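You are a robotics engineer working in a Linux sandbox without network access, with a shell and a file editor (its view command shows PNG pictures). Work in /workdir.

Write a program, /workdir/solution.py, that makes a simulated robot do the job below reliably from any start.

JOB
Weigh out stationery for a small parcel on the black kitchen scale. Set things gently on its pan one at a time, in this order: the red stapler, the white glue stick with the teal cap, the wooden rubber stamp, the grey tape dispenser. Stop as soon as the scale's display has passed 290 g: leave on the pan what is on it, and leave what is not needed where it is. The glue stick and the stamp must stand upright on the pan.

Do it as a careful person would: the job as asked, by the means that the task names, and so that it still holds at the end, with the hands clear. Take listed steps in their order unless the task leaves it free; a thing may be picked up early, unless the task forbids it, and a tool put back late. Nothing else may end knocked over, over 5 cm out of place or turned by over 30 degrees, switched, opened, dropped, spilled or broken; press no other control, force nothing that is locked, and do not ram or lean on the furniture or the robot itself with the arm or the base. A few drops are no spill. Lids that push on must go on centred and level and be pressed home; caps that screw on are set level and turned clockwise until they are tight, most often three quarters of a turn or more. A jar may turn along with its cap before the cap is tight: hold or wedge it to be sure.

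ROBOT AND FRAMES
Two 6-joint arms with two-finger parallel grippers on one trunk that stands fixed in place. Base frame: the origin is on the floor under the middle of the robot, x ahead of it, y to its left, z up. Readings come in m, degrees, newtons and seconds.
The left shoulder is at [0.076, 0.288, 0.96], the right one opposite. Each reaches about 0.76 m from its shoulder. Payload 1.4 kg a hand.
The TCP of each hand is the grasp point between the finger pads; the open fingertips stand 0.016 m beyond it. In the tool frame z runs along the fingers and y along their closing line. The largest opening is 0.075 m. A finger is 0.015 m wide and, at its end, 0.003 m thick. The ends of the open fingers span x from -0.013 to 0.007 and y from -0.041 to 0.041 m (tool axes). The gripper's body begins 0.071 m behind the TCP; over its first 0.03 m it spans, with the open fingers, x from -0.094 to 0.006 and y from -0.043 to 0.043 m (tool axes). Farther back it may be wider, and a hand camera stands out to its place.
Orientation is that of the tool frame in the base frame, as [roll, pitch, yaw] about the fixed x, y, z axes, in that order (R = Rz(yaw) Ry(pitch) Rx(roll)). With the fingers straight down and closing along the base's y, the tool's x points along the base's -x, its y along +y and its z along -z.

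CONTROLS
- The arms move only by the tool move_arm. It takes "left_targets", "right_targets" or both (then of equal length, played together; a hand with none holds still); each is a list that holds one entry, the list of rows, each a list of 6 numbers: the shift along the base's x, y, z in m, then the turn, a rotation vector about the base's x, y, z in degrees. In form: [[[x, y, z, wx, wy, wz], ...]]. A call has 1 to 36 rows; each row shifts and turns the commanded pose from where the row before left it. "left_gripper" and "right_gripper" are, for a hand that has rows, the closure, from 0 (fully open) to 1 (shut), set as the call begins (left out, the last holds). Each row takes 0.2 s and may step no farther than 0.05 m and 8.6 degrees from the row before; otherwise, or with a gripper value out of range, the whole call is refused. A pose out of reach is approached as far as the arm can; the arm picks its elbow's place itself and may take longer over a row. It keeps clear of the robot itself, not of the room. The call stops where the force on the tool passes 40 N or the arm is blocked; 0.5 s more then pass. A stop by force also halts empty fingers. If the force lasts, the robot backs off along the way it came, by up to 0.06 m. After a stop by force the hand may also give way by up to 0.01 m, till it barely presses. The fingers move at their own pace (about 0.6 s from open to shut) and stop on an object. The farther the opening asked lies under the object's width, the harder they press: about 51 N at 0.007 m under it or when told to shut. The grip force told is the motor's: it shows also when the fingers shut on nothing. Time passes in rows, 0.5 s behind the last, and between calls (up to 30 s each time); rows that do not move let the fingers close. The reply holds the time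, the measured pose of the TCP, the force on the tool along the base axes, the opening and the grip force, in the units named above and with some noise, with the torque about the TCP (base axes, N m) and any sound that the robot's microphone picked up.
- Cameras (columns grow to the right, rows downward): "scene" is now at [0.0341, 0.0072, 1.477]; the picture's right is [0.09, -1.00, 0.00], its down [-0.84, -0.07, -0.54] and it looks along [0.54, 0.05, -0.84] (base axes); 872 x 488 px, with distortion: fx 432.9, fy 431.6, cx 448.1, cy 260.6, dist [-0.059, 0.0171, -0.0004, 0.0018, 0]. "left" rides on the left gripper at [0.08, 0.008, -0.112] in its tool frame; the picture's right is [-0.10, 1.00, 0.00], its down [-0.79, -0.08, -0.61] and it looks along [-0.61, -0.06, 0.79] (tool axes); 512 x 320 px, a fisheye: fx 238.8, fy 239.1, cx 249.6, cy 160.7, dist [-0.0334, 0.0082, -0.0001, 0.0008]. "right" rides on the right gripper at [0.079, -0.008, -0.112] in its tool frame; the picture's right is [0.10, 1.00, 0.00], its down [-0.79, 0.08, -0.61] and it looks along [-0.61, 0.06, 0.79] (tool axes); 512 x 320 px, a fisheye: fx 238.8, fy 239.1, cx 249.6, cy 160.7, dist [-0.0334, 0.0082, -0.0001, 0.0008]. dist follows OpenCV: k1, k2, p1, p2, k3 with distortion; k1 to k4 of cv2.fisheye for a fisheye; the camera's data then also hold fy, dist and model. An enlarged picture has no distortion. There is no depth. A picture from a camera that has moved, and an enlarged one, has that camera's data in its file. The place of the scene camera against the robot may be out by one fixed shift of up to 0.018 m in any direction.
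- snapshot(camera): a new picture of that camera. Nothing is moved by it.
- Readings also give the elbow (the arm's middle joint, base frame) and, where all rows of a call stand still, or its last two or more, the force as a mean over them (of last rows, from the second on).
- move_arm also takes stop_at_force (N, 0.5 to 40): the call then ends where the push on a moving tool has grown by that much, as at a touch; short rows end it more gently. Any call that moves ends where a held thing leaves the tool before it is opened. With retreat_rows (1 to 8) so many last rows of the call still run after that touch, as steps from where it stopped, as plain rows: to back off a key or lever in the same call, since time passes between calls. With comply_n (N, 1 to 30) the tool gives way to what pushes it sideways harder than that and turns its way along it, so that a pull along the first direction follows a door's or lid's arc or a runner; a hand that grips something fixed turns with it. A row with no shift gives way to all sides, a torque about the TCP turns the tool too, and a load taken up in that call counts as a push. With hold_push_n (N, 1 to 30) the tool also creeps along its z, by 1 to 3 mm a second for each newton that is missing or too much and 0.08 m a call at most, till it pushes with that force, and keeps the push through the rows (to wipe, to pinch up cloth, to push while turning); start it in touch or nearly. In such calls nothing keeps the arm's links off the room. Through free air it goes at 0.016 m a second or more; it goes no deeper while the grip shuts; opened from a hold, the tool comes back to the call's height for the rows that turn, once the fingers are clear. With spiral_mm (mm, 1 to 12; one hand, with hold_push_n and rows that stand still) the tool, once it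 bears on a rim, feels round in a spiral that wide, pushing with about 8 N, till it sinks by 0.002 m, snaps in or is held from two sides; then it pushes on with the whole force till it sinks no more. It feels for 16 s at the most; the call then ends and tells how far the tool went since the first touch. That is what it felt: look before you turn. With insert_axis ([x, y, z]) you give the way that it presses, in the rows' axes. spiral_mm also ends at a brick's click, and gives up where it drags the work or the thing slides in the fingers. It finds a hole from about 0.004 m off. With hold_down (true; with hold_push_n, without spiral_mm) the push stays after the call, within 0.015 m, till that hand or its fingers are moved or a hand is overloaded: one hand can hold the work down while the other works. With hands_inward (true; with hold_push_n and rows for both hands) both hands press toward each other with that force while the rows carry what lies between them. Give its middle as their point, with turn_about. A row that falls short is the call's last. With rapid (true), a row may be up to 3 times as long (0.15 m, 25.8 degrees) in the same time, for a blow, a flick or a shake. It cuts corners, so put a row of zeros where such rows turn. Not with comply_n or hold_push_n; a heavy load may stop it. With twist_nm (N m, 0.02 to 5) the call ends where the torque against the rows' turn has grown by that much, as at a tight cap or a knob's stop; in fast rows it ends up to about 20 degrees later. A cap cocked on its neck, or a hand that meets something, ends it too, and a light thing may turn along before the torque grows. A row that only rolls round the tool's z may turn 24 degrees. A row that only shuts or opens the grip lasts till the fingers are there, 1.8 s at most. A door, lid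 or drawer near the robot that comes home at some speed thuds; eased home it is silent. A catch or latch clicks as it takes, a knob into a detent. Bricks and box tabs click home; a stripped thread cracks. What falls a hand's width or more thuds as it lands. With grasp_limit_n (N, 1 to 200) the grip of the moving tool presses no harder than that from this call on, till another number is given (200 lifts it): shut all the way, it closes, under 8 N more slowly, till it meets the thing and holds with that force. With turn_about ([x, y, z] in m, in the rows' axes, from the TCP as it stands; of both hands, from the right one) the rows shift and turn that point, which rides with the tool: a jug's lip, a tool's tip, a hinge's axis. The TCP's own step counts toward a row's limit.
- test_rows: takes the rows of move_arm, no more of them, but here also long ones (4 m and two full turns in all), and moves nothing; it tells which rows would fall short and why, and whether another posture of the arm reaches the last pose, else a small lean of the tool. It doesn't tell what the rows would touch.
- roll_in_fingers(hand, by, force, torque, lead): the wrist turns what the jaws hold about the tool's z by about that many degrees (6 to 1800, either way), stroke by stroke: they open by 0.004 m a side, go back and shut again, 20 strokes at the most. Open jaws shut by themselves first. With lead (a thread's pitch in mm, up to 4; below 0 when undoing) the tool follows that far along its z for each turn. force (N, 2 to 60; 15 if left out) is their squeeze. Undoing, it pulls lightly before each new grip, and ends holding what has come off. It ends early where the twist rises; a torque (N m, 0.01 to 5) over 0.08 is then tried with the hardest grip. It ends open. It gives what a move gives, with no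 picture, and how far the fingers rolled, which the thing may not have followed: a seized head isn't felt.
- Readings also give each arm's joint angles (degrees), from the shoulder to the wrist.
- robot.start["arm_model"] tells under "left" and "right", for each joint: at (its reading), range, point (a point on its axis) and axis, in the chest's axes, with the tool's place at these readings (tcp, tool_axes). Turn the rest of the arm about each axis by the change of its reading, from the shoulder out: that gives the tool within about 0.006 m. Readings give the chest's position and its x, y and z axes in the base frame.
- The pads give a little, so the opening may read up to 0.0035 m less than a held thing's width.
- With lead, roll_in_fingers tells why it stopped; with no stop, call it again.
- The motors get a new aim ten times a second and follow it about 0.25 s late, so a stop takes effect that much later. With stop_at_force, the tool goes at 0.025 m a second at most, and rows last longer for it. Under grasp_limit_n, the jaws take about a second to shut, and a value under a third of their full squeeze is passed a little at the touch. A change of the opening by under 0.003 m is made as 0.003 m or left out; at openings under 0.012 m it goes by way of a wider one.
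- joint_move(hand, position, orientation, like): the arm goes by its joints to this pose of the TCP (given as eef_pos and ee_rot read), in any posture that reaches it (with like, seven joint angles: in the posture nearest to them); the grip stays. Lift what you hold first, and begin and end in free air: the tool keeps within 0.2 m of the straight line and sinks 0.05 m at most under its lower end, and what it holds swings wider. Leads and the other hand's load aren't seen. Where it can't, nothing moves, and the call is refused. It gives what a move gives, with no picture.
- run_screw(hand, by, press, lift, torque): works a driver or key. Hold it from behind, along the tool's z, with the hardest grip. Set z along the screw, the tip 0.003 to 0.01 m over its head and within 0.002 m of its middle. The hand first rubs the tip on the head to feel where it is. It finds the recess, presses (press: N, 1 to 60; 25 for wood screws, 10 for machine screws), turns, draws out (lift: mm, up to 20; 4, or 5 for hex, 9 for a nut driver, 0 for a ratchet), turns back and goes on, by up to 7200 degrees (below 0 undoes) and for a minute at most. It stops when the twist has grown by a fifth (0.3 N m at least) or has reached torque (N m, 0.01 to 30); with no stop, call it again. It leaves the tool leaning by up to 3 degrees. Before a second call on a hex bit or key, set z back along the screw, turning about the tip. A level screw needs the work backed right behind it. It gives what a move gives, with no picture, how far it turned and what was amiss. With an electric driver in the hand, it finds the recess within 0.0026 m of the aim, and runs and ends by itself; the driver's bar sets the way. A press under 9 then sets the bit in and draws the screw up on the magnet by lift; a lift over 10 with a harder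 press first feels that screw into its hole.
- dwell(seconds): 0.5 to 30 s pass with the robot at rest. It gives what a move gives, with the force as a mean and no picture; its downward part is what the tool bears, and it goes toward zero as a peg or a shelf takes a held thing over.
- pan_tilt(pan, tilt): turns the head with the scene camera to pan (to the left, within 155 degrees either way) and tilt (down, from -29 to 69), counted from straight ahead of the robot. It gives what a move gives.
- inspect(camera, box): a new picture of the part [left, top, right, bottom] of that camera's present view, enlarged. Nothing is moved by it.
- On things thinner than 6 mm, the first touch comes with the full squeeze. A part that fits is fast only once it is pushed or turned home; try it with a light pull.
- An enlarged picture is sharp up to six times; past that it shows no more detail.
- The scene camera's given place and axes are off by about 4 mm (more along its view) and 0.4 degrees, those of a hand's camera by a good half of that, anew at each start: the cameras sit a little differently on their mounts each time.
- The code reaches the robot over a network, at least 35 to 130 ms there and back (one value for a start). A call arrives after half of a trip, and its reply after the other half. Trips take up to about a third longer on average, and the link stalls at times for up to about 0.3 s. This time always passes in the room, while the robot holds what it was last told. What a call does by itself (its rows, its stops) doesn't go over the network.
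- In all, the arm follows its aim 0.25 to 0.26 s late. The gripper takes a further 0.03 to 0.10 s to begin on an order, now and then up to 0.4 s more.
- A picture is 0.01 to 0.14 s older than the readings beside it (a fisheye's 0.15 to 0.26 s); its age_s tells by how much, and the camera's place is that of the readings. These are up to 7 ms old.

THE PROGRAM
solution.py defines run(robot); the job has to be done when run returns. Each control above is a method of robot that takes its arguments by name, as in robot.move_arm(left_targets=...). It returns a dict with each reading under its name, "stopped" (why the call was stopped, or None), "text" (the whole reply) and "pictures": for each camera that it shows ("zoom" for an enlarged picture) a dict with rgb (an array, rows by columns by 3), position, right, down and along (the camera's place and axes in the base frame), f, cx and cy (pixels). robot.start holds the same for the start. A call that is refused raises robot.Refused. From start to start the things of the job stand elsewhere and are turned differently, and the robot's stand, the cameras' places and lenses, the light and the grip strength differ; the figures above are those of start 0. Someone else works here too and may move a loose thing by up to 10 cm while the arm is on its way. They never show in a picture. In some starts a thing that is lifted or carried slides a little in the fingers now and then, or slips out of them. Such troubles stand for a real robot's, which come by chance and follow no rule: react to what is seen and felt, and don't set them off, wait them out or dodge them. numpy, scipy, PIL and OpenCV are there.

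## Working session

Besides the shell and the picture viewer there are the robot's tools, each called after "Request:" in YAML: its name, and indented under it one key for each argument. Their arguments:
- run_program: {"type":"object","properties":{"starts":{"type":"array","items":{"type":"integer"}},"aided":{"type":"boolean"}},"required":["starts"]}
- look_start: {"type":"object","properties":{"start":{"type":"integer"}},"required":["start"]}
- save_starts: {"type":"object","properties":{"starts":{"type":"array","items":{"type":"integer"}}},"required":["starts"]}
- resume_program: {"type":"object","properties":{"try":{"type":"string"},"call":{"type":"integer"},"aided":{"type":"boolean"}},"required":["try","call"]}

Start 0 reads:
clock: 0.0
left_eef_pos: [0.3239, 0.083, 0.9421]
left_ee_rot: [179.9, 0.4, 179.7]
left_force: [-1.4, 0.7, 0.2]
left_torque: [-0.01, 0.0, 0.01]
left_grip_width: 0.075
left_grip_force: 0.0
left_joint angles: [35.3, 23.2, 0.0, 85.1, 71.4, 90.3, 35.1]
left_elbow: [0.1609, 0.2279, 1.203]
right_eef_pos: [0.2494, -0.4779, 0.9794]
right_ee_rot: [-179.5, -0.2, 179.9]
right_force: [-0.1, -0.2, 0.2]
right_torque: [-0.01, -0.03, -0.01]
right_grip_width: 0.075
right_grip_force: 0.0
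right_joint angles: [-37.0, 4.5, 0.0, 100.1, 75.3, 90.5, -36.9]
right_elbow: [0.0933, -0.3239, 1.2231]
chest position: [0.0001, 0.0001, 0.9602]
chest axes: [[1.0, 0.0, 0.0], [0.0, 1.0, 0.0], [0.0, 0.0, 1.0]]
head pan, tilt: [5.1, 57.0]
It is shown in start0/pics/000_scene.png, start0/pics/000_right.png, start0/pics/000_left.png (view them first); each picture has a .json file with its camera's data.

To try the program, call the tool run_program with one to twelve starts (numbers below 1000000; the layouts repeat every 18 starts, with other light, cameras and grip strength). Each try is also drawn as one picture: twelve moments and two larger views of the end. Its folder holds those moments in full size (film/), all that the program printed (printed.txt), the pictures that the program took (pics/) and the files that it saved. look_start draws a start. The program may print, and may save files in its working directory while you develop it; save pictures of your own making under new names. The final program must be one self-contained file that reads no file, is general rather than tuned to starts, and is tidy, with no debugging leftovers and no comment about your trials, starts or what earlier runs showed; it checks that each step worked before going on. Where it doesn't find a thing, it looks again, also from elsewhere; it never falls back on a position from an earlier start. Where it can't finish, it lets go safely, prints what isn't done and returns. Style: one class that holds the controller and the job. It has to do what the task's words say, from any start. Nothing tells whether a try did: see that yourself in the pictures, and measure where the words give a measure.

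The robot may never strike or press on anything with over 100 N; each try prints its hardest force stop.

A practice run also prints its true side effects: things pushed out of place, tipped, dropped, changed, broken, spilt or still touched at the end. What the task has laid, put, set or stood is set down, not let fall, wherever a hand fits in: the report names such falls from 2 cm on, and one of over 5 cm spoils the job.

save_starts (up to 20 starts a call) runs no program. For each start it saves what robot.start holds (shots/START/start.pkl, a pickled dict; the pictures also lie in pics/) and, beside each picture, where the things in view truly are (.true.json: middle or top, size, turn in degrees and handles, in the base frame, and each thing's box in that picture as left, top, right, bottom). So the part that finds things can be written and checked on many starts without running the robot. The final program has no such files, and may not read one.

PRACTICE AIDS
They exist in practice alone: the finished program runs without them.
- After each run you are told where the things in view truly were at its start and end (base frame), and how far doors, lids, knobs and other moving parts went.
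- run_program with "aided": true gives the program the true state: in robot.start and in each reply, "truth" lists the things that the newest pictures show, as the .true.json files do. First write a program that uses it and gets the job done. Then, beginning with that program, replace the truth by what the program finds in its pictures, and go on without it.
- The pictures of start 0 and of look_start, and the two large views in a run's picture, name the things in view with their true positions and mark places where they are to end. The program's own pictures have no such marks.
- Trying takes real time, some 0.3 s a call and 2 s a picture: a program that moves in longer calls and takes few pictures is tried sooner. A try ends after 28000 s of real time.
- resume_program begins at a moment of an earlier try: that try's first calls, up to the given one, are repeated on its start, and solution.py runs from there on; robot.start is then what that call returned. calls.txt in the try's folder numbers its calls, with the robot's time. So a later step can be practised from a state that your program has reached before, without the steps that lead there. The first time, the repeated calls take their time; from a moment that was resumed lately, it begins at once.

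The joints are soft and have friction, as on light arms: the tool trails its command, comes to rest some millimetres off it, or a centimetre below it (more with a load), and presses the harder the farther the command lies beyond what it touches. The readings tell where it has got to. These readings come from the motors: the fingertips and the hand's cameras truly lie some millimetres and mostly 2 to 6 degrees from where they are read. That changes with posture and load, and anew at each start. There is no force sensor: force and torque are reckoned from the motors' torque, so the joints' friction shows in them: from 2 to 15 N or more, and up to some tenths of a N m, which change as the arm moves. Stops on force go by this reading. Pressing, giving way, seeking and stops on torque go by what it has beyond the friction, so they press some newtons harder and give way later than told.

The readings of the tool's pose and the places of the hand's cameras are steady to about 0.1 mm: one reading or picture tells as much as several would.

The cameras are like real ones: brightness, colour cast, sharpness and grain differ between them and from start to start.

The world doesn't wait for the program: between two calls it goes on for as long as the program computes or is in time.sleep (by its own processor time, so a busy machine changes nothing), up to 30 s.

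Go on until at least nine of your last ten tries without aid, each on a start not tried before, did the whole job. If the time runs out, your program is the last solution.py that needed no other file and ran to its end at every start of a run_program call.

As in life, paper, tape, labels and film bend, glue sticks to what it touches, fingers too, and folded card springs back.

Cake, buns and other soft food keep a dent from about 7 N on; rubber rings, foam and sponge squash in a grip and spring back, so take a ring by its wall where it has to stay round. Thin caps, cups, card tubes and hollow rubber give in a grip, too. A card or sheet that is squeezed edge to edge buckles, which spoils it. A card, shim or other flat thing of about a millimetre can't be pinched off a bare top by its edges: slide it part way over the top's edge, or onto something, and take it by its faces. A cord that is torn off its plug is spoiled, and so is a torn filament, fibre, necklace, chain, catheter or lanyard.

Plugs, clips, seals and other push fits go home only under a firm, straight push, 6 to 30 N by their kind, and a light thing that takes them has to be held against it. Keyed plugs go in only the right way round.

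```bash
cd /workdir; ls -laR . | head -50; cat start0/pics/*.json; nproc; free -g; python3 -c "import numpy, scipy, cv2, PIL; print(numpy.__version__, scipy.__version__, cv2.__version__, PIL.__version__)"; pip list 2>/dev/null
```

```text
.:
total 16
drwxr-xr-x  4 agent agent 4096 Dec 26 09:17 .
drwxr-xr-x 22 root  root  4096 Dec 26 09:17 ..
drwxr-xr-x  2 agent agent 4096 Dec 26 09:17 pics
drwxr-xr-x  3 agent agent 4096 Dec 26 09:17 start0

./pics:
total 8
drwxr-xr-x 2 agent agent 4096 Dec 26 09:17 .
drwxr-xr-x 4 agent agent 4096 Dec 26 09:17 ..

./start0:
total 12
drwxr-xr-x 3 agent agent 4096 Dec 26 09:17 .
drwxr-xr-x 4 agent agent 4096 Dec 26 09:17 ..
drwxr-xr-x 2 agent agent 4096 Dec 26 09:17 pics

./start0/pics:
total 1016
drwxr-xr-x 2 agent agent   4096 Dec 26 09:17 .
drwxr-xr-x 3 agent agent   4096 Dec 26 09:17 ..
-rw-r--r-- 1 agent agent    276 Jan  1  1970 000_left.json
-rw-r--r-- 1 agent agent 226787 Jan  1  1970 000_left.png
-rw-r--r-- 1 agent agent    277 Jan  1  1970 000_right.json
-rw-r--r-- 1 agent agent 248505 Jan  1  1970 000_right.png
-rw-r--r-- 1 agent agent    275 Jan  1  1970 000_scene.json
-rw-r--r-- 1 agent agent 538907 Jan  1  1970 000_scene.png
{"position": [0.2434, 0.0905, 1.0535], "right": [0.1038, 0.9946, 0.0027], "down": [0.7818, -0.0833, 0.6179], "along": [0.6148, -0.0621, -0.7863], "f": 238.8, "cx": 249.6, "cy": 160.7, "fy": 239.1, "dist": [-0.0334, 0.0082, -0.0001, 0.0008], "model": "fisheye", "age_s": 0.223}{"position": [0.1698, -0.4841, 1.0917], "right": [-0.0944, 0.9956, -0.0081], "down": [0.7893, 0.0797, 0.6087], "along": [0.6067, 0.0511, -0.7933], "f": 238.8, "cx": 249.6, "cy": 160.7, "fy": 239.1, "dist": [-0.0334, 0.0082, -0.0001, 0.0008], "model": "fisheye", "age_s": 0.209}{"position": [0.0341, 0.0072, 1.477], "right": [0.0884, -0.9961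, 0.0], "down": [-0.8354, -0.0742, -0.5446], "along": [0.5425, 0.0482, -0.8387], "f": 432.9, "cx": 448.1, "cy": 260.6, "fy": 431.6, "dist": [-0.059, 0.0171, -0.0004, 0.0018, 0], "model": "radial", "age_s": 0.035}2
               total        used        free      shared  buff/cache   available
Mem:               3           0           3           0           0           3
Swap:              0           0           0
2.3.5 1.16.1 4.12.0 12.3.0
```

View /workdir/start0/pics/000_scene.png

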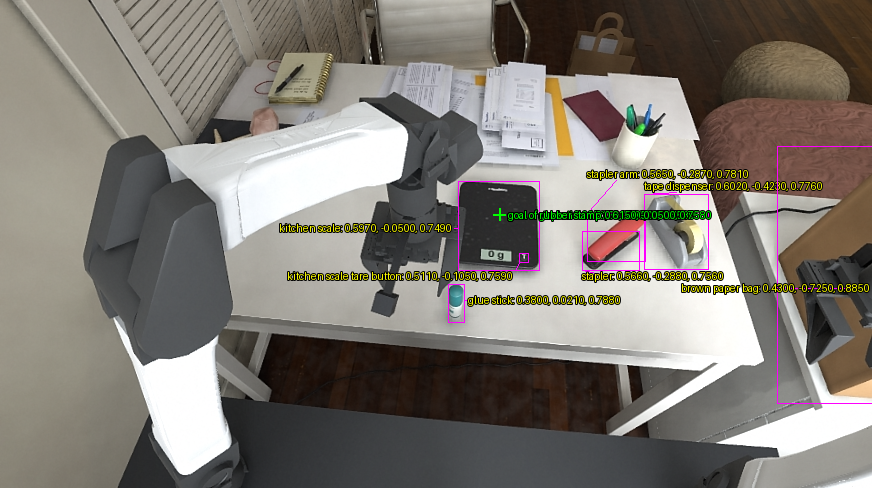

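View /workdir/start0/pics/000_right.png

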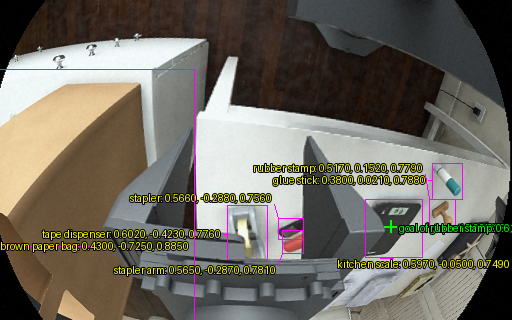

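View /workdir/start0/pics/000_left.png

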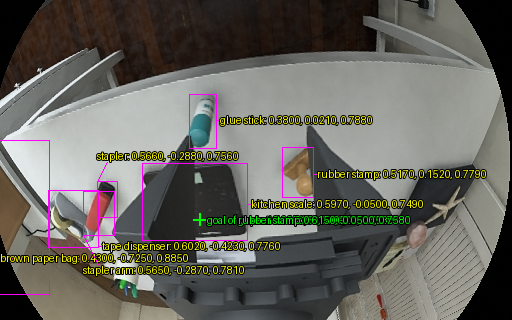

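Request:
save_starts:
  starts: [0,1,2,3,4,5,6,7,8,9,10,11,12,13,14,15,16,17]

```text
shots/0: start.pkl, pics/000_scene.true.json, pics/000_right.true.json, pics/000_left.true.json
shots/1: start.pkl, pics/000_scene.true.json, pics/000_right.true.json, pics/000_left.true.json
shots/2: start.pkl, pics/000_scene.true.json, pics/000_right.true.json, pics/000_left.true.json
shots/3: start.pkl, pics/000_scene.true.json, pics/000_right.true.json, pics/000_left.true.json
shots/4: start.pkl, pics/000_scene.true.json, pics/000_right.true.json, pics/000_left.true.json
shots/5: start.pkl, pics/000_scene.true.json, pics/000_right.true.json, pics/000_left.true.json
shots/6: start.pkl, pics/000_scene.true.json, pics/000_right.true.json, pics/000_left.true.json
shots/7: start.pkl, pics/000_scene.true.json, pics/000_right.true.json, pics/000_left.true.json
shots/8: start.pkl, pics/000_scene.true.json, pics/000_right.true.json, pics/000_left.true.json
shots/9: start.pkl, pics/000_scene.true.json, pics/000_right.true.json, pics/000_left.true.json
shots/10: start.pkl, pics/000_scene.true.json, pics/000_right.true.json, pics/000_left.true.json
shots/11: start.pkl, pics/000_scene.true.json, pics/000_right.true.json, pics/000_left.true.json
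shots/12: start.pkl, pics/000_scene.true.json, pics/000_right.true.json, pics/000_left.true.json
shots/13: start.pkl, pics/000_scene.true.json, pics/000_right.true.json, pics/000_left.true.json
shots/14: start.pkl, pics/000_scene.true.json, pics/000_right.true.json, pics/000_left.true.json
shots/15: start.pkl, pics/000_scene.true.json, pics/000_right.true.json, pics/000_left.true.json
shots/16: start.pkl, pics/000_scene.true.json, pics/000_right.true.json, pics/000_left.true.json
shots/17: start.pkl, pics/000_scene.true.json, pics/000_right.true.json, pics/000_left.true.json
```

```bash
cd /workdir; ls -la shots/0 shots/0/pics; cat shots/0/pics/000_scene.true.json; echo; cat shots/0/pics/000_left.true.json; echo; python3 -c "
import pickle, numpy as np
d=pickle.load(open('shots/0/start.pkl','rb'))
def show(d,ind=0):
    for k,v in d.items():
        if isinstance(v,dict): print(' '*ind+str(k)); show(v,ind+2)
        elif isinstance(v,np.ndarray): print(' '*ind+str(k), v.shape if v.size>20 else v)
        else: print(' '*ind+str(k), repr(v))
show(d)
"
```

```text
shots/0:
total 2224
drwxr-xr-x  3 agent agent    4096 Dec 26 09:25 .
drwxr-xr-x 20 agent agent    4096 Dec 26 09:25 ..
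drwxr-xr-x  2 agent agent    4096 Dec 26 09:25 pics
-rw-r--r--  1 agent agent 2264634 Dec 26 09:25 start.pkl

shots/0/pics:
total 1012
drwxr-xr-x 2 agent agent   4096 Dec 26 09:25 .
drwxr-xr-x 3 agent agent   4096 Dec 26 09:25 ..
-rw-r--r-- 1 agent agent    276 Jan  1  1970 000_left.json
-rw-r--r-- 1 agent agent 216313 Jan  1  1970 000_left.png
-rw-r--r-- 1 agent agent   1660 Jan  1  1970 000_left.true.json
-rw-r--r-- 1 agent agent    277 Jan  1  1970 000_right.json
-rw-r--r-- 1 agent agent 244304 Jan  1  1970 000_right.png
-rw-r--r-- 1 agent agent   1665 Jan  1  1970 000_right.true.json
-rw-r--r-- 1 agent agent    275 Jan  1  1970 000_scene.json
-rw-r--r-- 1 agent agent 539750 Jan  1  1970 000_scene.png
-rw-r--r-- 1 agent agent   1666 Jan  1  1970 000_scene.true.json
{"time_s": 0.0, "things": [{"name": "stapler", "centre": [0.566, -0.288, 0.756], "size": [0.15, 0.038, 0.032], "yaw": 133.0, "tilt": 0, "foot_top_z": [0.74, 0.772], "box": [582, 231, 639, 270]}, {"name": "kitchen scale pan", "top": [0.615, -0.05, 0.758], "size": [0.146, 0.14], "yaw": -90.0}, {"name": "glue stick", "centre": [0.38, 0.021, 0.788], "size": [0.025, 0.024, 0.097], "yaw": -139.0, "tilt": 0, "foot_top_z": [0.74, 0.837], "box": [448, 284, 464, 322]}, {"name": "rubber stamp", "centre": [0.517, 0.152, 0.779], "size": [0.062, 0.032, 0.078], "yaw": 133.0, "tilt": 0, "foot_top_z": [0.74, 0.818], "handles": [[0.517, 0.152, 0.801]]}, {"name": "tape dispenser", "centre": [0.602, -0.423, 0.776], "size": [0.15, 0.058, 0.072], "yaw": -161.0, "tilt": 0, "foot_top_z": [0.74, 0.812], "box": [644, 194, 708, 269]}, {"name": "kitchen scale tare button", "centre": [0.511, -0.105, 0.759], "handles": [[0.511, -0.105, 0.761]], "moves": "slides", "axis": [0.0, 0.0, -1.0], "now": -0.0, "shut_open": [0.0, 0.002], "box": [519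, 253, 528, 262]}, {"name": "brown paper bag", "centre": [0.43, -0.725, 0.885], "corners": [[0.575, -0.81, 0.74], [0.575, -0.64, 0.884], [0.285, -0.64, 0.74], [0.285, -0.81, 0.74]], "top_z": 1.166, "box": [777, 146, 924, 403]}, {"name": "kitchen scale", "centre": [0.597, -0.05, 0.749], "size": [0.17, 0.22, 0.018], "yaw": -90.0, "tilt": 0, "foot_top_z": [0.74, 0.758], "box": [458, 181, 539, 270]}, {"name": "stapler arm", "centre": [0.565, -0.287, 0.781], "handles": [[0.593, -0.317, 0.796]], "moves": "turns", "axis": [0.73, 0.68, 0.0], "pivot": [0.526, -0.245, 0.764], "now": -0.0, "shut_open": [0.0, 9.0], "box": [587, 213, 645, 261]}]}
{"time_s": 0.0, "things": [{"name": "stapler", "centre": [0.566, -0.288, 0.756], "size": [0.15, 0.038, 0.032], "yaw": 133.0, "tilt": 0, "foot_top_z": [0.74, 0.772], "box": [97, 181, 117, 217]}, {"name": "kitchen scale pan", "top": [0.615, -0.05, 0.758], "size": [0.146, 0.14], "yaw": -90.0}, {"name": "glue stick", "centre": [0.38, 0.021, 0.788], "size": [0.025, 0.024, 0.097], "yaw": -139.0, "tilt": 0, "foot_top_z": [0.74, 0.837], "box": [189, 94, 216, 148]}, {"name": "rubber stamp", "centre": [0.517, 0.152, 0.779], "size": [0.062, 0.032, 0.078], "yaw": 133.0, "tilt": 0, "foot_top_z": [0.74, 0.818], "handles": [[0.517, 0.152, 0.801]], "box": [282, 147, 313, 197]}, {"name": "tape dispenser", "centre": [0.602, -0.423, 0.776], "size": [0.15, 0.058, 0.072], "yaw": -161.0, "tilt": 0, "foot_top_z": [0.74, 0.812], "box": [48, 190, 98, 247]}, {"name": "kitchen scale tare button", "centre": [0.511, -0.105, 0.759], "handles": [[0.511, -0.105, 0.761]], "moves": "slides", "axis": [0.0, 0.0, -1.0], "now": -0.0, "shut_open": [0.0, 0.002]}, {"name": "brown paper bag", "centre": [0.43, -0.725, 0.885], "corners": [[0.575, -0.81, 0.74], [0.575, -0.64, 0.884], [0.285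, -0.64, 0.74], [0.285, -0.81, 0.74]], "top_z": 1.166, "box": [-14, 140, 49, 294]}, {"name": "kitchen scale", "centre": [0.597, -0.05, 0.749], "size": [0.17, 0.22, 0.018], "yaw": -90.0, "tilt": 0, "foot_top_z": [0.74, 0.758], "box": [142, 163, 247, 240]}, {"name": "stapler arm", "centre": [0.565, -0.287, 0.781], "handles": [[0.593, -0.317, 0.796]], "moves": "turns", "axis": [0.73, 0.68, 0.0], "pivot": [0.526, -0.245, 0.764], "now": -0.0, "shut_open": [0.0, 9.0], "box": [83, 191, 114, 235]}]}
stopped None
text 'clock: 0.0\nleft_eef_pos: [0.3239, 0.083, 0.9421]\nleft_ee_rot: [179.9, 0.4, 179.7]\nleft_force: [-1.4, 0.7, 0.2]\nleft_torque: [-0.01, 0.0, 0.01]\nleft_grip_width: 0.075\nleft_grip_force: 0.0\nleft_joint angles: [35.3, 23.2, 0.0, 85.1, 71.4, 90.3, 35.1]\nleft_elbow: [0.1609, 0.2279, 1.203]\nright_eef_pos: [0.2494, -0.4779, 0.9794]\nright_ee_rot: [-179.5, -0.2, 179.9]\nright_force: [-0.1, -0.2, 0.2]\nright_torque: [-0.01, -0.03, -0.01]\nright_grip_width: 0.075\nright_grip_force: 0.0\nright_joint angles: [-37.0, 4.5, 0.0, 100.1, 75.3, 90.5, -36.9]\nright_elbow: [0.0933, -0.3239, 1.2231]\nchest position: [0.0001, 0.0001, 0.9602]\nchest axes: [[1.0, 0.0, 0.0], [0.0, 1.0, 0.0], [0.0, 0.0, 1.0]]\nhead pan, tilt: [5.1, 57.0]'
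clock 0.0
left_eef_pos [0.3239, 0.083, 0.9421]
left_ee_rot [179.9, 0.4, 179.7]
left_force [-1.4, 0.7, 0.2]
left_torque [-0.01, 0.0, 0.01]
left_grip_width 0.075
left_grip_force 0.0
left_joint angles [35.3, 23.2, 0.0, 85.1, 71.4, 90.3, 35.1]
left_elbow [0.1609, 0.2279, 1.203]
right_eef_pos [0.2494, -0.4779, 0.9794]
right_ee_rot [-179.5, -0.2, 179.9]
right_force [-0.1, -0.2, 0.2]
right_torque [-0.01, -0.03, -0.01]
right_grip_width 0.075
right_grip_force 0.0
right_joint angles [-37.0, 4.5, 0.0, 100.1, 75.3, 90.5, -36.9]
right_elbow [0.0933, -0.3239, 1.2231]
chest position [0.0001, 0.0001, 0.9602]
chest axes [[1.0, 0.0, 0.0], [0.0, 1.0, 0.0], [0.0, 0.0, 1.0]]
head pan, tilt [5.1, 57.0]
pictures
  scene
    position [0.0341 0.0072 1.477 ]
    right [ 0.0884 -0.9961  0.    ]
    down [-0.8354 -0.0742 -0.5446]
    along [ 0.5425  0.0482 -0.8387]
    f 432.9
    cx 448.1
    cy 260.6
    fy 431.6
    dist [-0.059   0.0171 -0.0004  0.0018  0.    ]
    model 'radial'
    age_s 0.035
    rgb (488, 872, 3)
  right
    position [ 0.1698 -0.4841  1.0917]
    right [-0.0944  0.9956 -0.0081]
    down [0.7893 0.0797 0.6087]
    along [ 0.6067  0.0511 -0.7933]
    f 238.8
    cx 249.6
    cy 160.7
    fy 239.1
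    dist [-0.0334  0.0082 -0.0001  0.0008]
    model 'fisheye'
    age_s 0.209
    rgb (320, 512, 3)
  left
    position [0.2434 0.0905 1.0535]
    right [0.1038 0.9946 0.0027]
    down [ 0.7818 -0.0833  0.6179]
    along [ 0.6148 -0.0621 -0.7863]
    f 238.8
    cx 249.6
    cy 160.7
    fy 239.1
    dist [-0.0334  0.0082 -0.0001  0.0008]
    model 'fisheye'
    age_s 0.223
    rgb (320, 512, 3)
arm_model
  left
    at [35.35, 23.19, 0.0, 85.1, 71.39, 90.31, 35.07]
    range [[-148.0, 173.0], [-88.0, 118.0], [0.0, 0.0], [2.0, 175.0], [-88.0, 88.0], [2.0, 178.0], [-118.0, 118.0]]
    point [[0.06, 0.3, -0.0409], [0.0763, 0.2884, 0.0], [0.0763, 0.2884, 0.0], [0.1611, 0.2283, 0.2427], [0.3662, 0.0828, 0.2228], [0.3988, 0.0597, 0.149], [0.3668, 0.0826, 0.1135]]
    axis [[0.0, 0.0, -1.0], [0.5786, 0.8156, 0.0], [0.0, 0.0, 0.0], [0.5786, 0.8156, 0.0], [0.5786, 0.8156, 0.0], [0.8156, -0.5785, 0.0056], [-0.0076, -0.0011, 1.0]]
    slides [False, False, False, False, False, False, False]
    tcp [0.3238, 0.083, -0.0179]
    tool_axes [[-1.0, 0.0048, -0.0076], [0.0048, 1.0, 0.0011], [0.0076, 0.0011, -1.0]]
  right
    at [-36.99, 4.5, 0.0, 100.09, 75.26, 90.55, -36.9]
    range [[-148.0, 173.0], [-88.0, 118.0], [0.0, 0.0], [2.0, 175.0], [-88.0, 88.0], [2.0, 178.0], [-118.0, 118.0]]
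    point [[0.06, -0.3, -0.0409], [0.076, -0.312, 0.0], [0.076, -0.312, 0.0], [0.0925, -0.3245, 0.2632], [0.294, -0.4762, 0.2595], [0.3257, -0.5001, 0.1856], [0.294, -0.4767, 0.1502]]
    axis [[0.0, 0.0, 1.0], [0.6017, 0.7987, 0.0], [0.0, 0.0, 0.0], [0.6017, 0.7987, 0.0], [0.6017, 0.7987, 0.0], [-0.7987, 0.6017, -0.0025], [-0.0037, -0.0092, -1.0]]
    slides [False, False, False, False, False, False, False]
    tcp [0.2495, -0.4778, 0.0194]
    tool_axes [[-1.0, 0.0016, 0.0037], [0.0016, 1.0, -0.0092], [-0.0037, -0.0092, -1.0]]
```

```bash
cd /workdir; mkdir -p dev; cat > dev/mont.py <<'E'
import pickle, numpy as np, cv2, json
for k in range(3):
    ims=[]
    for s in range(k*6,k*6+6):
        d=pickle.load(open(f'shots/{s}/start.pkl','rb'))
        im=d['pictures']['scene']['rgb'][:,:,::-1].copy()
        cv2.putText(im,str(s),(10,30),0,1,(0,255,255),2)
        ims.append(im)
    m=np.vstack([np.hstack(ims[i*2:i*2+2]) for i in range(3)])
    cv2.imwrite(f'dev/m{k}.png',m)
for s in range(18):
    d=pickle.load(open(f'shots/{s}/start.pkl','rb'))
    T={}
    for c in ['scene','left','right']:
        for t in json.load(open(f'shots/{s}/pics/000_{c}.true.json'))['things']:
            T[t['name']]=t
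    print('---',s,d['left_eef_pos'],d['left_ee_rot'],d['right_eef_pos'],d['right_ee_rot'],d['head pan, tilt'],d['chest position'], d['pictures']['scene']['position'], d['pictures']['scene']['f'])
    for n,t in sorted(T.items()):
        print('   ',n,t.get('centre',t.get('top')),t.get('size'),t.get('yaw'),t.get('foot_top_z'),t.get('handles',''))
E
python3 dev/mont.py
```

```text
--- 0 [0.3239, 0.083, 0.9421] [179.9, 0.4, 179.7] [0.2494, -0.4779, 0.9794] [-179.5, -0.2, 179.9] [5.1, 57.0] [0.0001, 0.0001, 0.9602] [0.0341 0.0072 1.477 ] 432.9
    brown paper bag [0.43, -0.725, 0.885] None None None 
    glue stick [0.38, 0.021, 0.788] [0.025, 0.024, 0.097] -139.0 [0.74, 0.837] 
    kitchen scale [0.597, -0.05, 0.749] [0.17, 0.22, 0.018] -90.0 [0.74, 0.758] 
    kitchen scale pan [0.615, -0.05, 0.758] [0.146, 0.14] -90.0 None 
    kitchen scale tare button [0.511, -0.105, 0.759] None None None [[0.511, -0.105, 0.761]]
    rubber stamp [0.517, 0.152, 0.779] [0.062, 0.032, 0.078] 133.0 [0.74, 0.818] [[0.517, 0.152, 0.801]]
    stapler [0.566, -0.288, 0.756] [0.15, 0.038, 0.032] 133.0 [0.74, 0.772] 
    stapler arm [0.565, -0.287, 0.781] None None None [[0.593, -0.317, 0.796]]
    tape dispenser [0.602, -0.423, 0.776] [0.15, 0.058, 0.072] -161.0 [0.74, 0.812] 
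--- 1 [0.2692, 0.0378, 0.9428] [-179.3, -0.1, 179.7] [0.2145, -0.5115, 1.0257] [-179.4, -0.2, 179.6] [-43.4, 63.6] [0.0, -0.0001, 0.96] [ 0.0055 -0.0487  1.4682] 341.5
    brown paper bag [0.43, -0.725, 0.885] None None None 
    glue stick [0.414, -0.073, 0.788] [0.025, 0.024, 0.097] 101.0 [0.74, 0.837] 
    kitchen scale [0.56, -0.142, 0.749] [0.17, 0.22, 0.018] -90.0 [0.74, 0.758] 
    kitchen scale pan [0.578, -0.142, 0.758] [0.146, 0.14] -90.0 None 
    kitchen scale tare button [0.474, -0.197, 0.759] None None None [[0.474, -0.197, 0.761]]
    rubber stamp [0.376, 0.014, 0.779] [0.062, 0.032, 0.078] -141.0 [0.74, 0.818] [[0.376, 0.014, 0.801]]
    stapler [0.494, -0.314, 0.756] [0.15, 0.038, 0.032] 156.0 [0.74, 0.772] 
    stapler arm [0.493, -0.314, 0.781] None None None [[0.531, -0.33, 0.796]]
    tape dispenser [0.427, -0.428, 0.776] [0.15, 0.058, 0.072] 165.0 [0.74, 0.812] 
--- 2 [0.3118, 0.1221, 0.9798] [180.0, 0.5, 179.8] [0.2575, -0.4708, 0.9848] [-179.5, -0.2, 179.7] [-15.7, 66.9] [-0.0002, -0.0, 0.96] [ 0.0174 -0.0178  1.4643] 457.1
    brown paper bag [0.33, -0.725, 0.885] None None None 
    glue stick [0.338, 0.12, 0.788] [0.025, 0.024, 0.097] -159.0 [0.74, 0.837] 
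    kitchen scale [0.518, -0.05, 0.749] [0.17, 0.22, 0.018] -90.0 [0.74, 0.758] 
    kitchen scale pan [0.536, -0.05, 0.758] [0.146, 0.14] -90.0 None 
    kitchen scale tare button [0.432, -0.105, 0.759] None None None [[0.432, -0.105, 0.761]]
    rubber stamp [0.378, 0.198, 0.779] [0.062, 0.032, 0.078] 26.0 [0.74, 0.818] [[0.378, 0.198, 0.801]]
    stapler [0.474, -0.243, 0.756] [0.15, 0.038, 0.032] -96.0 [0.74, 0.772] 
    stapler arm [0.474, -0.244, 0.781] None None None [[0.478, -0.203, 0.796]]
    tape dispenser [0.442, -0.401, 0.776] [0.15, 0.058, 0.072] -31.0 [0.74, 0.812] 
--- 3 [0.367, 0.1432, 0.9422] [-179.5, 0.2, 179.8] [0.2617, -0.4651, 0.9413] [-179.6, -0.8, 179.8] [-16.8, 50.1] [-0.0001, -0.0001, 0.96] [ 0.0394 -0.0259  1.4872] 364.9
    brown paper bag [0.38, -0.675, 0.885] None None None 
    glue stick [0.421, 0.152, 0.788] [0.025, 0.024, 0.097] 113.0 [0.74, 0.837] 
    kitchen scale [0.51, -0.064, 0.749] [0.17, 0.22, 0.018] -90.0 [0.74, 0.758] 
    kitchen scale pan [0.528, -0.064, 0.758] [0.146, 0.14] -90.0 None 
    kitchen scale tare button [0.424, -0.119, 0.759] None None None [[0.424, -0.119, 0.761]]
    rubber stamp [0.371, 0.286, 0.779] [0.062, 0.032, 0.078] -117.0 [0.74, 0.818] [[0.371, 0.286, 0.801]]
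    stapler [0.55, -0.232, 0.756] [0.15, 0.038, 0.032] -136.0 [0.74, 0.772] 
    stapler arm [0.549, -0.233, 0.781] None None None [[0.579, -0.204, 0.796]]
    tape dispenser [0.474, -0.378, 0.776] [0.15, 0.058, 0.072] -170.0 [0.74, 0.812] 
--- 4 [0.2744, 0.0037, 0.9425] [-179.7, 0.6, 179.8] [0.3229, -0.2268, 0.9412] [179.5, 0.2, 179.9] [-14.1, 53.4] [-0.0001, 0.0001, 0.96] [ 0.0366 -0.0208  1.4822] 447.1
    glue stick [0.333, -0.01, 0.788] [0.025, 0.024, 0.097] -121.0 [0.74, 0.837] 
    kitchen scale [0.51, -0.187, 0.749] [0.17, 0.22, 0.018] -90.0 [0.74, 0.758] 
    kitchen scale pan [0.528, -0.187, 0.758] [0.146, 0.14] -90.0 None 
    kitchen scale tare button [0.424, -0.242, 0.759] None None None [[0.424, -0.242, 0.761]]
    rubber stamp [0.344, 0.075, 0.779] [0.062, 0.032, 0.078] 42.0 [0.74, 0.818] [[0.344, 0.075, 0.801]]
    stapler [0.437, -0.328, 0.756] [0.15, 0.038, 0.032] 160.0 [0.74, 0.772] 
    stapler arm [0.436, -0.328, 0.781] None None None [[0.474, -0.342, 0.796]]
    tape dispenser [0.484, -0.466, 0.776] [0.15, 0.058, 0.072] -165.0 [0.74, 0.812] 
--- 5 [0.2583, 0.0849, 1.014] [180.0, -0.3, 179.9] [0.3591, -0.2212, 0.941] [179.6, 0.1, 179.9] [-11.5, 52.3] [0.0001, -0.0, 0.9598] [ 0.0388 -0.0172  1.4838] 394.3
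    glue stick [0.371, 0.041, 0.788] [0.025, 0.024, 0.097] -1.0 [0.74, 0.837] 
    kitchen scale [0.583, -0.05, 0.749] [0.17, 0.22, 0.018] -90.0 [0.74, 0.758] 
    kitchen scale pan [0.601, -0.05, 0.758] [0.146, 0.14] -90.0 None 
    kitchen scale tare button [0.497, -0.105, 0.759] None None None [[0.497, -0.105, 0.761]]
    rubber stamp [0.36, 0.174, 0.779] [0.062, 0.032, 0.078] -133.0 [0.74, 0.818] [[0.36, 0.174, 0.801]]
    stapler [0.507, -0.261, 0.756] [0.15, 0.038, 0.032] -110.0 [0.74, 0.772] 
    stapler arm [0.506, -0.262, 0.781] None None None [[0.521, -0.223, 0.796]]
    tape dispenser [0.503, -0.465, 0.776] [0.15, 0.058, 0.072] 174.0 [0.74, 0.812] 
--- 6 [0.3644, 0.1536, 0.9423] [179.9, 0.4, 179.9] [0.2588, -0.4697, 0.9808] [-179.3, -0.1, 179.9] [4.5, 47.7] [-0.0001, 0.0002, 0.96] [0.0457 0.0072 1.491 ] 342.1
    brown paper bag [0.38, -0.725, 0.885] None None None 
    glue stick [0.432, 0.136, 0.788] [0.025, 0.024, 0.097] 135.0 [0.74, 0.837] 
    kitchen scale [0.566, -0.05, 0.749] [0.17, 0.22, 0.018] -90.0 [0.74, 0.758] 
    kitchen scale pan [0.584, -0.05, 0.758] [0.146, 0.14] -90.0 None 
    kitchen scale tare button [0.48, -0.105, 0.759] None None None [[0.48, -0.105, 0.761]]
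    rubber stamp [0.359, 0.168, 0.779] [0.062, 0.032, 0.078] -16.0 [0.74, 0.818] [[0.359, 0.168, 0.801]]
    stapler [0.459, -0.253, 0.756] [0.15, 0.038, 0.032] 82.0 [0.74, 0.772] 
    stapler arm [0.459, -0.252, 0.781] None None None [[0.454, -0.293, 0.796]]
    tape dispenser [0.544, -0.42, 0.776] [0.15, 0.058, 0.072] -173.0 [0.74, 0.812] 
--- 7 [0.2702, 0.0384, 0.9425] [-179.3, 0.0, 179.9] [0.3065, -0.2478, 0.9783] [179.5, 0.1, 179.9] [-12.5, 55.4] [0.0002, 0.0001, 0.9599] [ 0.0346 -0.018   1.4793] 382.2
    glue stick [0.311, -0.058, 0.788] [0.025, 0.024, 0.097] -161.0 [0.74, 0.837] 
    green highlighter cap [0.711, -0.395, 0.847] [0.016, 0.014, 0.05] -163.0 [0.82, 0.874] 
    kitchen scale [0.46, -0.159, 0.749] [0.17, 0.22, 0.018] -90.0 [0.74, 0.758] 
    kitchen scale pan [0.478, -0.159, 0.758] [0.146, 0.14] -90.0 None 
    kitchen scale tare button [0.374, -0.214, 0.759] None None None [[0.374, -0.214, 0.761]]
    rubber stamp [0.382, 0.172, 0.779] [0.062, 0.032, 0.078] 112.0 [0.74, 0.818] [[0.382, 0.172, 0.801]]
    stapler [0.38, -0.329, 0.756] [0.15, 0.038, 0.032] 0.0 [0.74, 0.772] 
    stapler arm [0.381, -0.329, 0.781] None None None [[0.34, -0.329, 0.796]]
    tape dispenser [0.433, -0.463, 0.776] [0.15, 0.058, 0.072] 41.0 [0.74, 0.812] 
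--- 8 [0.2615, 0.0826, 1.0119] [-179.6, -0.3, 179.8] [0.2646, -0.4635, 0.9738] [-179.6, 0.0, 179.8] [-9.7, 60.2] [0.0, 0.0002, 0.9599] [ 0.0289 -0.0129  1.4727] 455.2
    brown paper bag [0.33, -0.725, 0.885] None None None 
    glue stick [0.285, 0.08, 0.788] [0.025, 0.024, 0.097] 72.0 [0.74, 0.837] 
    kitchen scale [0.414, -0.05, 0.749] [0.17, 0.22, 0.018] -90.0 [0.74, 0.758] 
    kitchen scale pan [0.432, -0.05, 0.758] [0.146, 0.14] -90.0 None 
    kitchen scale tare button [0.328, -0.105, 0.759] None None None [[0.328, -0.105, 0.761]]
    rubber stamp [0.27, 0.294, 0.779] [0.062, 0.032, 0.078] -7.0 [0.74, 0.818] [[0.27, 0.294, 0.801]]
    stapler [0.469, -0.209, 0.756] [0.15, 0.038, 0.032] -24.0 [0.74, 0.772] 
    stapler arm [0.47, -0.21, 0.781] None None None [[0.432, -0.193, 0.796]]
    tape dispenser [0.431, -0.423, 0.776] [0.15, 0.058, 0.072] -79.0 [0.74, 0.812] 
--- 9 [0.2716, -0.0039, 0.9664] [-179.3, -0.2, 179.8] [0.3386, -0.3205, 0.9948] [179.6, 0.4, -179.5] [-38.9, 52.5] [-0.0001, 0.0, 0.9598] [ 0.0212 -0.0542  1.4835] 340.4
    black pen [0.727, -0.416, 0.8] [0.01, 0.01, 0.127] 151.0 [0.742, 0.858] 
    glue stick [0.363, -0.026, 0.788] [0.025, 0.024, 0.097] 78.0 [0.74, 0.837] 
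    green highlighter cap [0.711, -0.395, 0.847] [0.016, 0.014, 0.05] -163.0 [0.82, 0.874] 
    kitchen scale [0.46, -0.177, 0.749] [0.17, 0.22, 0.018] -90.0 [0.74, 0.758] 
    kitchen scale pan [0.478, -0.177, 0.758] [0.146, 0.14] -90.0 None 
    kitchen scale tare button [0.374, -0.232, 0.759] None None None [[0.374, -0.232, 0.761]]
    rubber stamp [0.338, 0.048, 0.779] [0.062, 0.032, 0.078] -33.0 [0.74, 0.818] [[0.338, 0.048, 0.801]]
    stapler [0.451, -0.352, 0.756] [0.15, 0.038, 0.032] 132.0 [0.74, 0.772] 
    stapler arm [0.45, -0.351, 0.781] None None None [[0.478, -0.382, 0.796]]
    tape dispenser [0.47, -0.542, 0.776] [0.15, 0.058, 0.072] -159.0 [0.74, 0.812] 
    teal marker cap [0.747, -0.378, 0.857] [0.015, 0.013, 0.05] -164.0 [0.831, 0.883] 
--- 10 [0.3074, 0.1284, 0.9797] [-179.9, -0.3, -180.0] [0.3129, -0.1132, 0.9896] [179.7, -0.2, -179.9] [-9.5, 54.9] [0.0001, -0.0001, 0.96] [ 0.036  -0.0137  1.48  ] 334.3
    glue stick [0.304, 0.059, 0.788] [0.025, 0.024, 0.097] 124.0 [0.74, 0.837] 
    kitchen scale [0.501, -0.05, 0.749] [0.17, 0.22, 0.018] -90.0 [0.74, 0.758] 
    kitchen scale pan [0.519, -0.05, 0.758] [0.146, 0.14] -90.0 None 
    kitchen scale tare button [0.415, -0.105, 0.759] None None None [[0.415, -0.105, 0.761]]
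    rubber stamp [0.271, 0.272, 0.779] [0.062, 0.032, 0.078] 72.0 [0.74, 0.818] [[0.271, 0.272, 0.801]]
    stapler [0.44, -0.281, 0.756] [0.15, 0.038, 0.032] 82.0 [0.74, 0.772] 
    stapler arm [0.44, -0.28, 0.781] None None None [[0.435, -0.321, 0.796]]
    tape dispenser [0.449, -0.479, 0.776] [0.15, 0.058, 0.072] 135.0 [0.74, 0.812] 
--- 11 [0.3178, 0.1074, 0.942] [179.9, 0.5, -180.0] [0.2445, -0.4828, 0.9707] [-179.3, -0.2, 179.7] [-7.7, 54.2] [0.0, -0.0, 0.9598] [ 0.0374 -0.0112  1.481 ] 405.9
    brown paper bag [0.33, -0.725, 0.885] None None None 
    glue stick [0.341, 0.007, 0.788] [0.025, 0.024, 0.097] 144.0 [0.74, 0.837] 
    kitchen scale [0.509, -0.05, 0.749] [0.17, 0.22, 0.018] -90.0 [0.74, 0.758] 
    kitchen scale pan [0.527, -0.05, 0.758] [0.146, 0.14] -90.0 None 
    kitchen scale tare button [0.423, -0.105, 0.759] None None None [[0.423, -0.105, 0.761]]
    rubber stamp [0.355, 0.161, 0.779] [0.062, 0.032, 0.078] 91.0 [0.74, 0.818] [[0.355, 0.161, 0.801]]
    stapler [0.466, -0.284, 0.756] [0.15, 0.038, 0.032] -128.0 [0.74, 0.772] 
    stapler arm [0.465, -0.285, 0.781] None None None [[0.491, -0.253, 0.796]]
    tape dispenser [0.361, -0.472, 0.776] [0.15, 0.058, 0.072] 63.0 [0.74, 0.812] 
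--- 12 [0.3184, 0.0965, 0.9427] [-179.3, 0.1, 179.7] [0.257, -0.0893, 1.0027] [179.5, 0.0, -180.0] [-24.1, 64.0] [0.0, -0.0, 0.9601] [ 0.0182 -0.0288  1.4678] 404.0
    glue stick [0.314, 0.076, 0.788] [0.025, 0.024, 0.097] 173.0 [0.74, 0.837] 
    kitchen scale [0.446, -0.05, 0.749] [0.17, 0.22, 0.018] -90.0 [0.74, 0.758] 
    kitchen scale pan [0.464, -0.05, 0.758] [0.146, 0.14] -90.0 None 
    kitchen scale tare button [0.36, -0.105, 0.759] None None None [[0.36, -0.105, 0.761]]
    rubber stamp [0.349, 0.259, 0.779] [0.062, 0.032, 0.078] 137.0 [0.74, 0.818] [[0.349, 0.259, 0.801]]
    stapler [0.394, -0.258, 0.756] [0.15, 0.038, 0.032] 155.0 [0.74, 0.772] 
    stapler arm [0.393, -0.257, 0.781] None None None [[0.43, -0.275, 0.796]]
    tape dispenser [0.417, -0.427, 0.776] [0.15, 0.058, 0.072] 43.0 [0.74, 0.812] 
--- 13 [0.3003, 0.1487, 0.9839] [-180.0, 0.5, 179.9] [0.32, -0.5297, 0.9426] [-179.2, 0.1, 179.9] [-22.9, 52.6] [-0.0001, 0.0002, 0.9599] [ 0.0334 -0.0335  1.4835] 361.2
    brown paper bag [0.43, -0.725, 0.885] None None None 
    glue stick [0.426, 0.076, 0.788] [0.025, 0.024, 0.097] 72.0 [0.74, 0.837] 
    kitchen scale [0.53, -0.05, 0.749] [0.17, 0.22, 0.018] -90.0 [0.74, 0.758] 
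    kitchen scale pan [0.548, -0.05, 0.758] [0.146, 0.14] -90.0 None 
    kitchen scale tare button [0.444, -0.105, 0.759] None None None [[0.444, -0.105, 0.761]]
    rubber stamp [0.412, 0.227, 0.779] [0.062, 0.032, 0.078] -52.0 [0.74, 0.818] [[0.412, 0.227, 0.801]]
    stapler [0.517, -0.226, 0.756] [0.15, 0.038, 0.032] -12.0 [0.74, 0.772] 
    stapler arm [0.518, -0.226, 0.781] None None None [[0.478, -0.218, 0.796]]
    tape dispenser [0.516, -0.417, 0.776] [0.15, 0.058, 0.072] 58.0 [0.74, 0.812] 
--- 14 [0.3597, 0.1638, 0.9419] [179.8, 0.4, 179.8] [0.2703, -0.4551, 0.9948] [-179.4, -0.3, 179.9] [-16.7, 49.4] [0.0001, 0.0001, 0.96] [ 0.0402 -0.0259  1.4882] 430.6
    brown paper bag [0.43, -0.675, 0.885] None None None 
    glue stick [0.428, 0.118, 0.788] [0.025, 0.024, 0.097] -144.0 [0.74, 0.837] 
    kitchen scale [0.513, 0.0, 0.749] [0.17, 0.22, 0.018] -90.0 [0.74, 0.758] 
    kitchen scale pan [0.531, 0.0, 0.758] [0.146, 0.14] -90.0 None 
    kitchen scale tare button [0.427, -0.055, 0.759] None None None [[0.427, -0.055, 0.761]]
    rubber stamp [0.433, 0.241, 0.779] [0.062, 0.032, 0.078] -171.0 [0.74, 0.818] [[0.433, 0.241, 0.801]]
    stapler [0.56, -0.205, 0.756] [0.15, 0.038, 0.032] -117.0 [0.74, 0.772] 
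    stapler arm [0.559, -0.206, 0.781] None None None [[0.578, -0.169, 0.796]]
    tape dispenser [0.575, -0.389, 0.776] [0.15, 0.058, 0.072] 4.0 [0.74, 0.812] 
--- 15 [0.255, 0.0997, 1.0123] [-179.9, 0.4, 179.8] [0.3088, -0.1282, 1.0046] [-179.8, 0.3, -179.9] [0.9, 68.8] [0.0001, 0.0, 0.9599] [1.6900e-02 1.0000e-03 1.4623e+00] 437.7
    glue stick [0.383, 0.107, 0.788] [0.025, 0.024, 0.097] -144.0 [0.74, 0.837] 
    kitchen scale [0.45, -0.05, 0.749] [0.17, 0.22, 0.018] -90.0 [0.74, 0.758] 
    kitchen scale pan [0.468, -0.05, 0.758] [0.146, 0.14] -90.0 None 
    kitchen scale tare button [0.364, -0.105, 0.759] None None None [[0.364, -0.105, 0.761]]
    rubber stamp [0.349, 0.24, 0.779] [0.062, 0.032, 0.078] -44.0 [0.74, 0.818] [[0.349, 0.24, 0.801]]
    stapler [0.436, -0.264, 0.756] [0.15, 0.038, 0.032] -110.0 [0.74, 0.772] 
    stapler arm [0.435, -0.265, 0.781] None None None [[0.45, -0.226, 0.796]]
    tape dispenser [0.474, -0.47, 0.776] [0.15, 0.058, 0.072] -98.0 [0.74, 0.812] 
--- 16 [0.3656, 0.1471, 0.9421] [-179.4, 0.2, 179.8] [0.2628, -0.4655, 0.992] [-179.5, -0.1, 179.8] [12.6, 47.1] [-0.0001, 0.0001, 0.9601] [0.0444 0.0203 1.492 ] 376.7
    brown paper bag [0.43, -0.725, 0.885] None None None 
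    glue stick [0.405, 0.097, 0.788] [0.025, 0.024, 0.097] 71.0 [0.74, 0.837] 
    kitchen scale [0.617, -0.05, 0.749] [0.17, 0.22, 0.018] -90.0 [0.74, 0.758] 
    kitchen scale pan [0.635, -0.05, 0.758] [0.146, 0.14] -90.0 None 
    kitchen scale tare button [0.531, -0.105, 0.759] None None None [[0.531, -0.105, 0.761]]
    rubber stamp [0.394, 0.277, 0.779] [0.062, 0.032, 0.078] -179.0 [0.74, 0.818] [[0.394, 0.277, 0.801]]
    stapler [0.569, -0.251, 0.756] [0.15, 0.038, 0.032] 169.0 [0.74, 0.772] 
    stapler arm [0.568, -0.251, 0.781] None None None [[0.608, -0.259, 0.796]]
    tape dispenser [0.589, -0.44, 0.776] [0.15, 0.058, 0.072] 5.0 [0.74, 0.812] 
--- 17 [0.2724, 0.0279, 0.9423] [-179.9, 0.5, 179.8] [0.3407, -0.2963, 0.9418] [179.6, 0.7, -179.8] [-35.9, 58.0] [-0.0001, 0.0002, 0.9599] [ 0.018  -0.0464  1.4756] 332.4
    glue stick [0.301, -0.059, 0.788] [0.025, 0.024, 0.097] 94.0 [0.74, 0.837] 
    green highlighter cap [0.761, -0.395, 0.847] [0.016, 0.014, 0.05] -163.0 [0.82, 0.874] 
    kitchen scale [0.469, -0.1, 0.749] [0.17, 0.22, 0.018] -90.0 [0.74, 0.758] 
    kitchen scale pan [0.487, -0.1, 0.758] [0.146, 0.14] -90.0 None 
    kitchen scale tare button [0.383, -0.155, 0.759] None None None [[0.383, -0.155, 0.761]]
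    rubber stamp [0.327, 0.055, 0.779] [0.062, 0.032, 0.078] 67.0 [0.74, 0.818] [[0.327, 0.055, 0.801]]
    stapler [0.431, -0.27, 0.756] [0.15, 0.038, 0.032] -18.0 [0.74, 0.772] 
    stapler arm [0.432, -0.271, 0.781] None None None [[0.393, -0.258, 0.796]]
    tape dispenser [0.536, -0.489, 0.776] [0.15, 0.058, 0.072] -138.0 [0.74, 0.812] 
```

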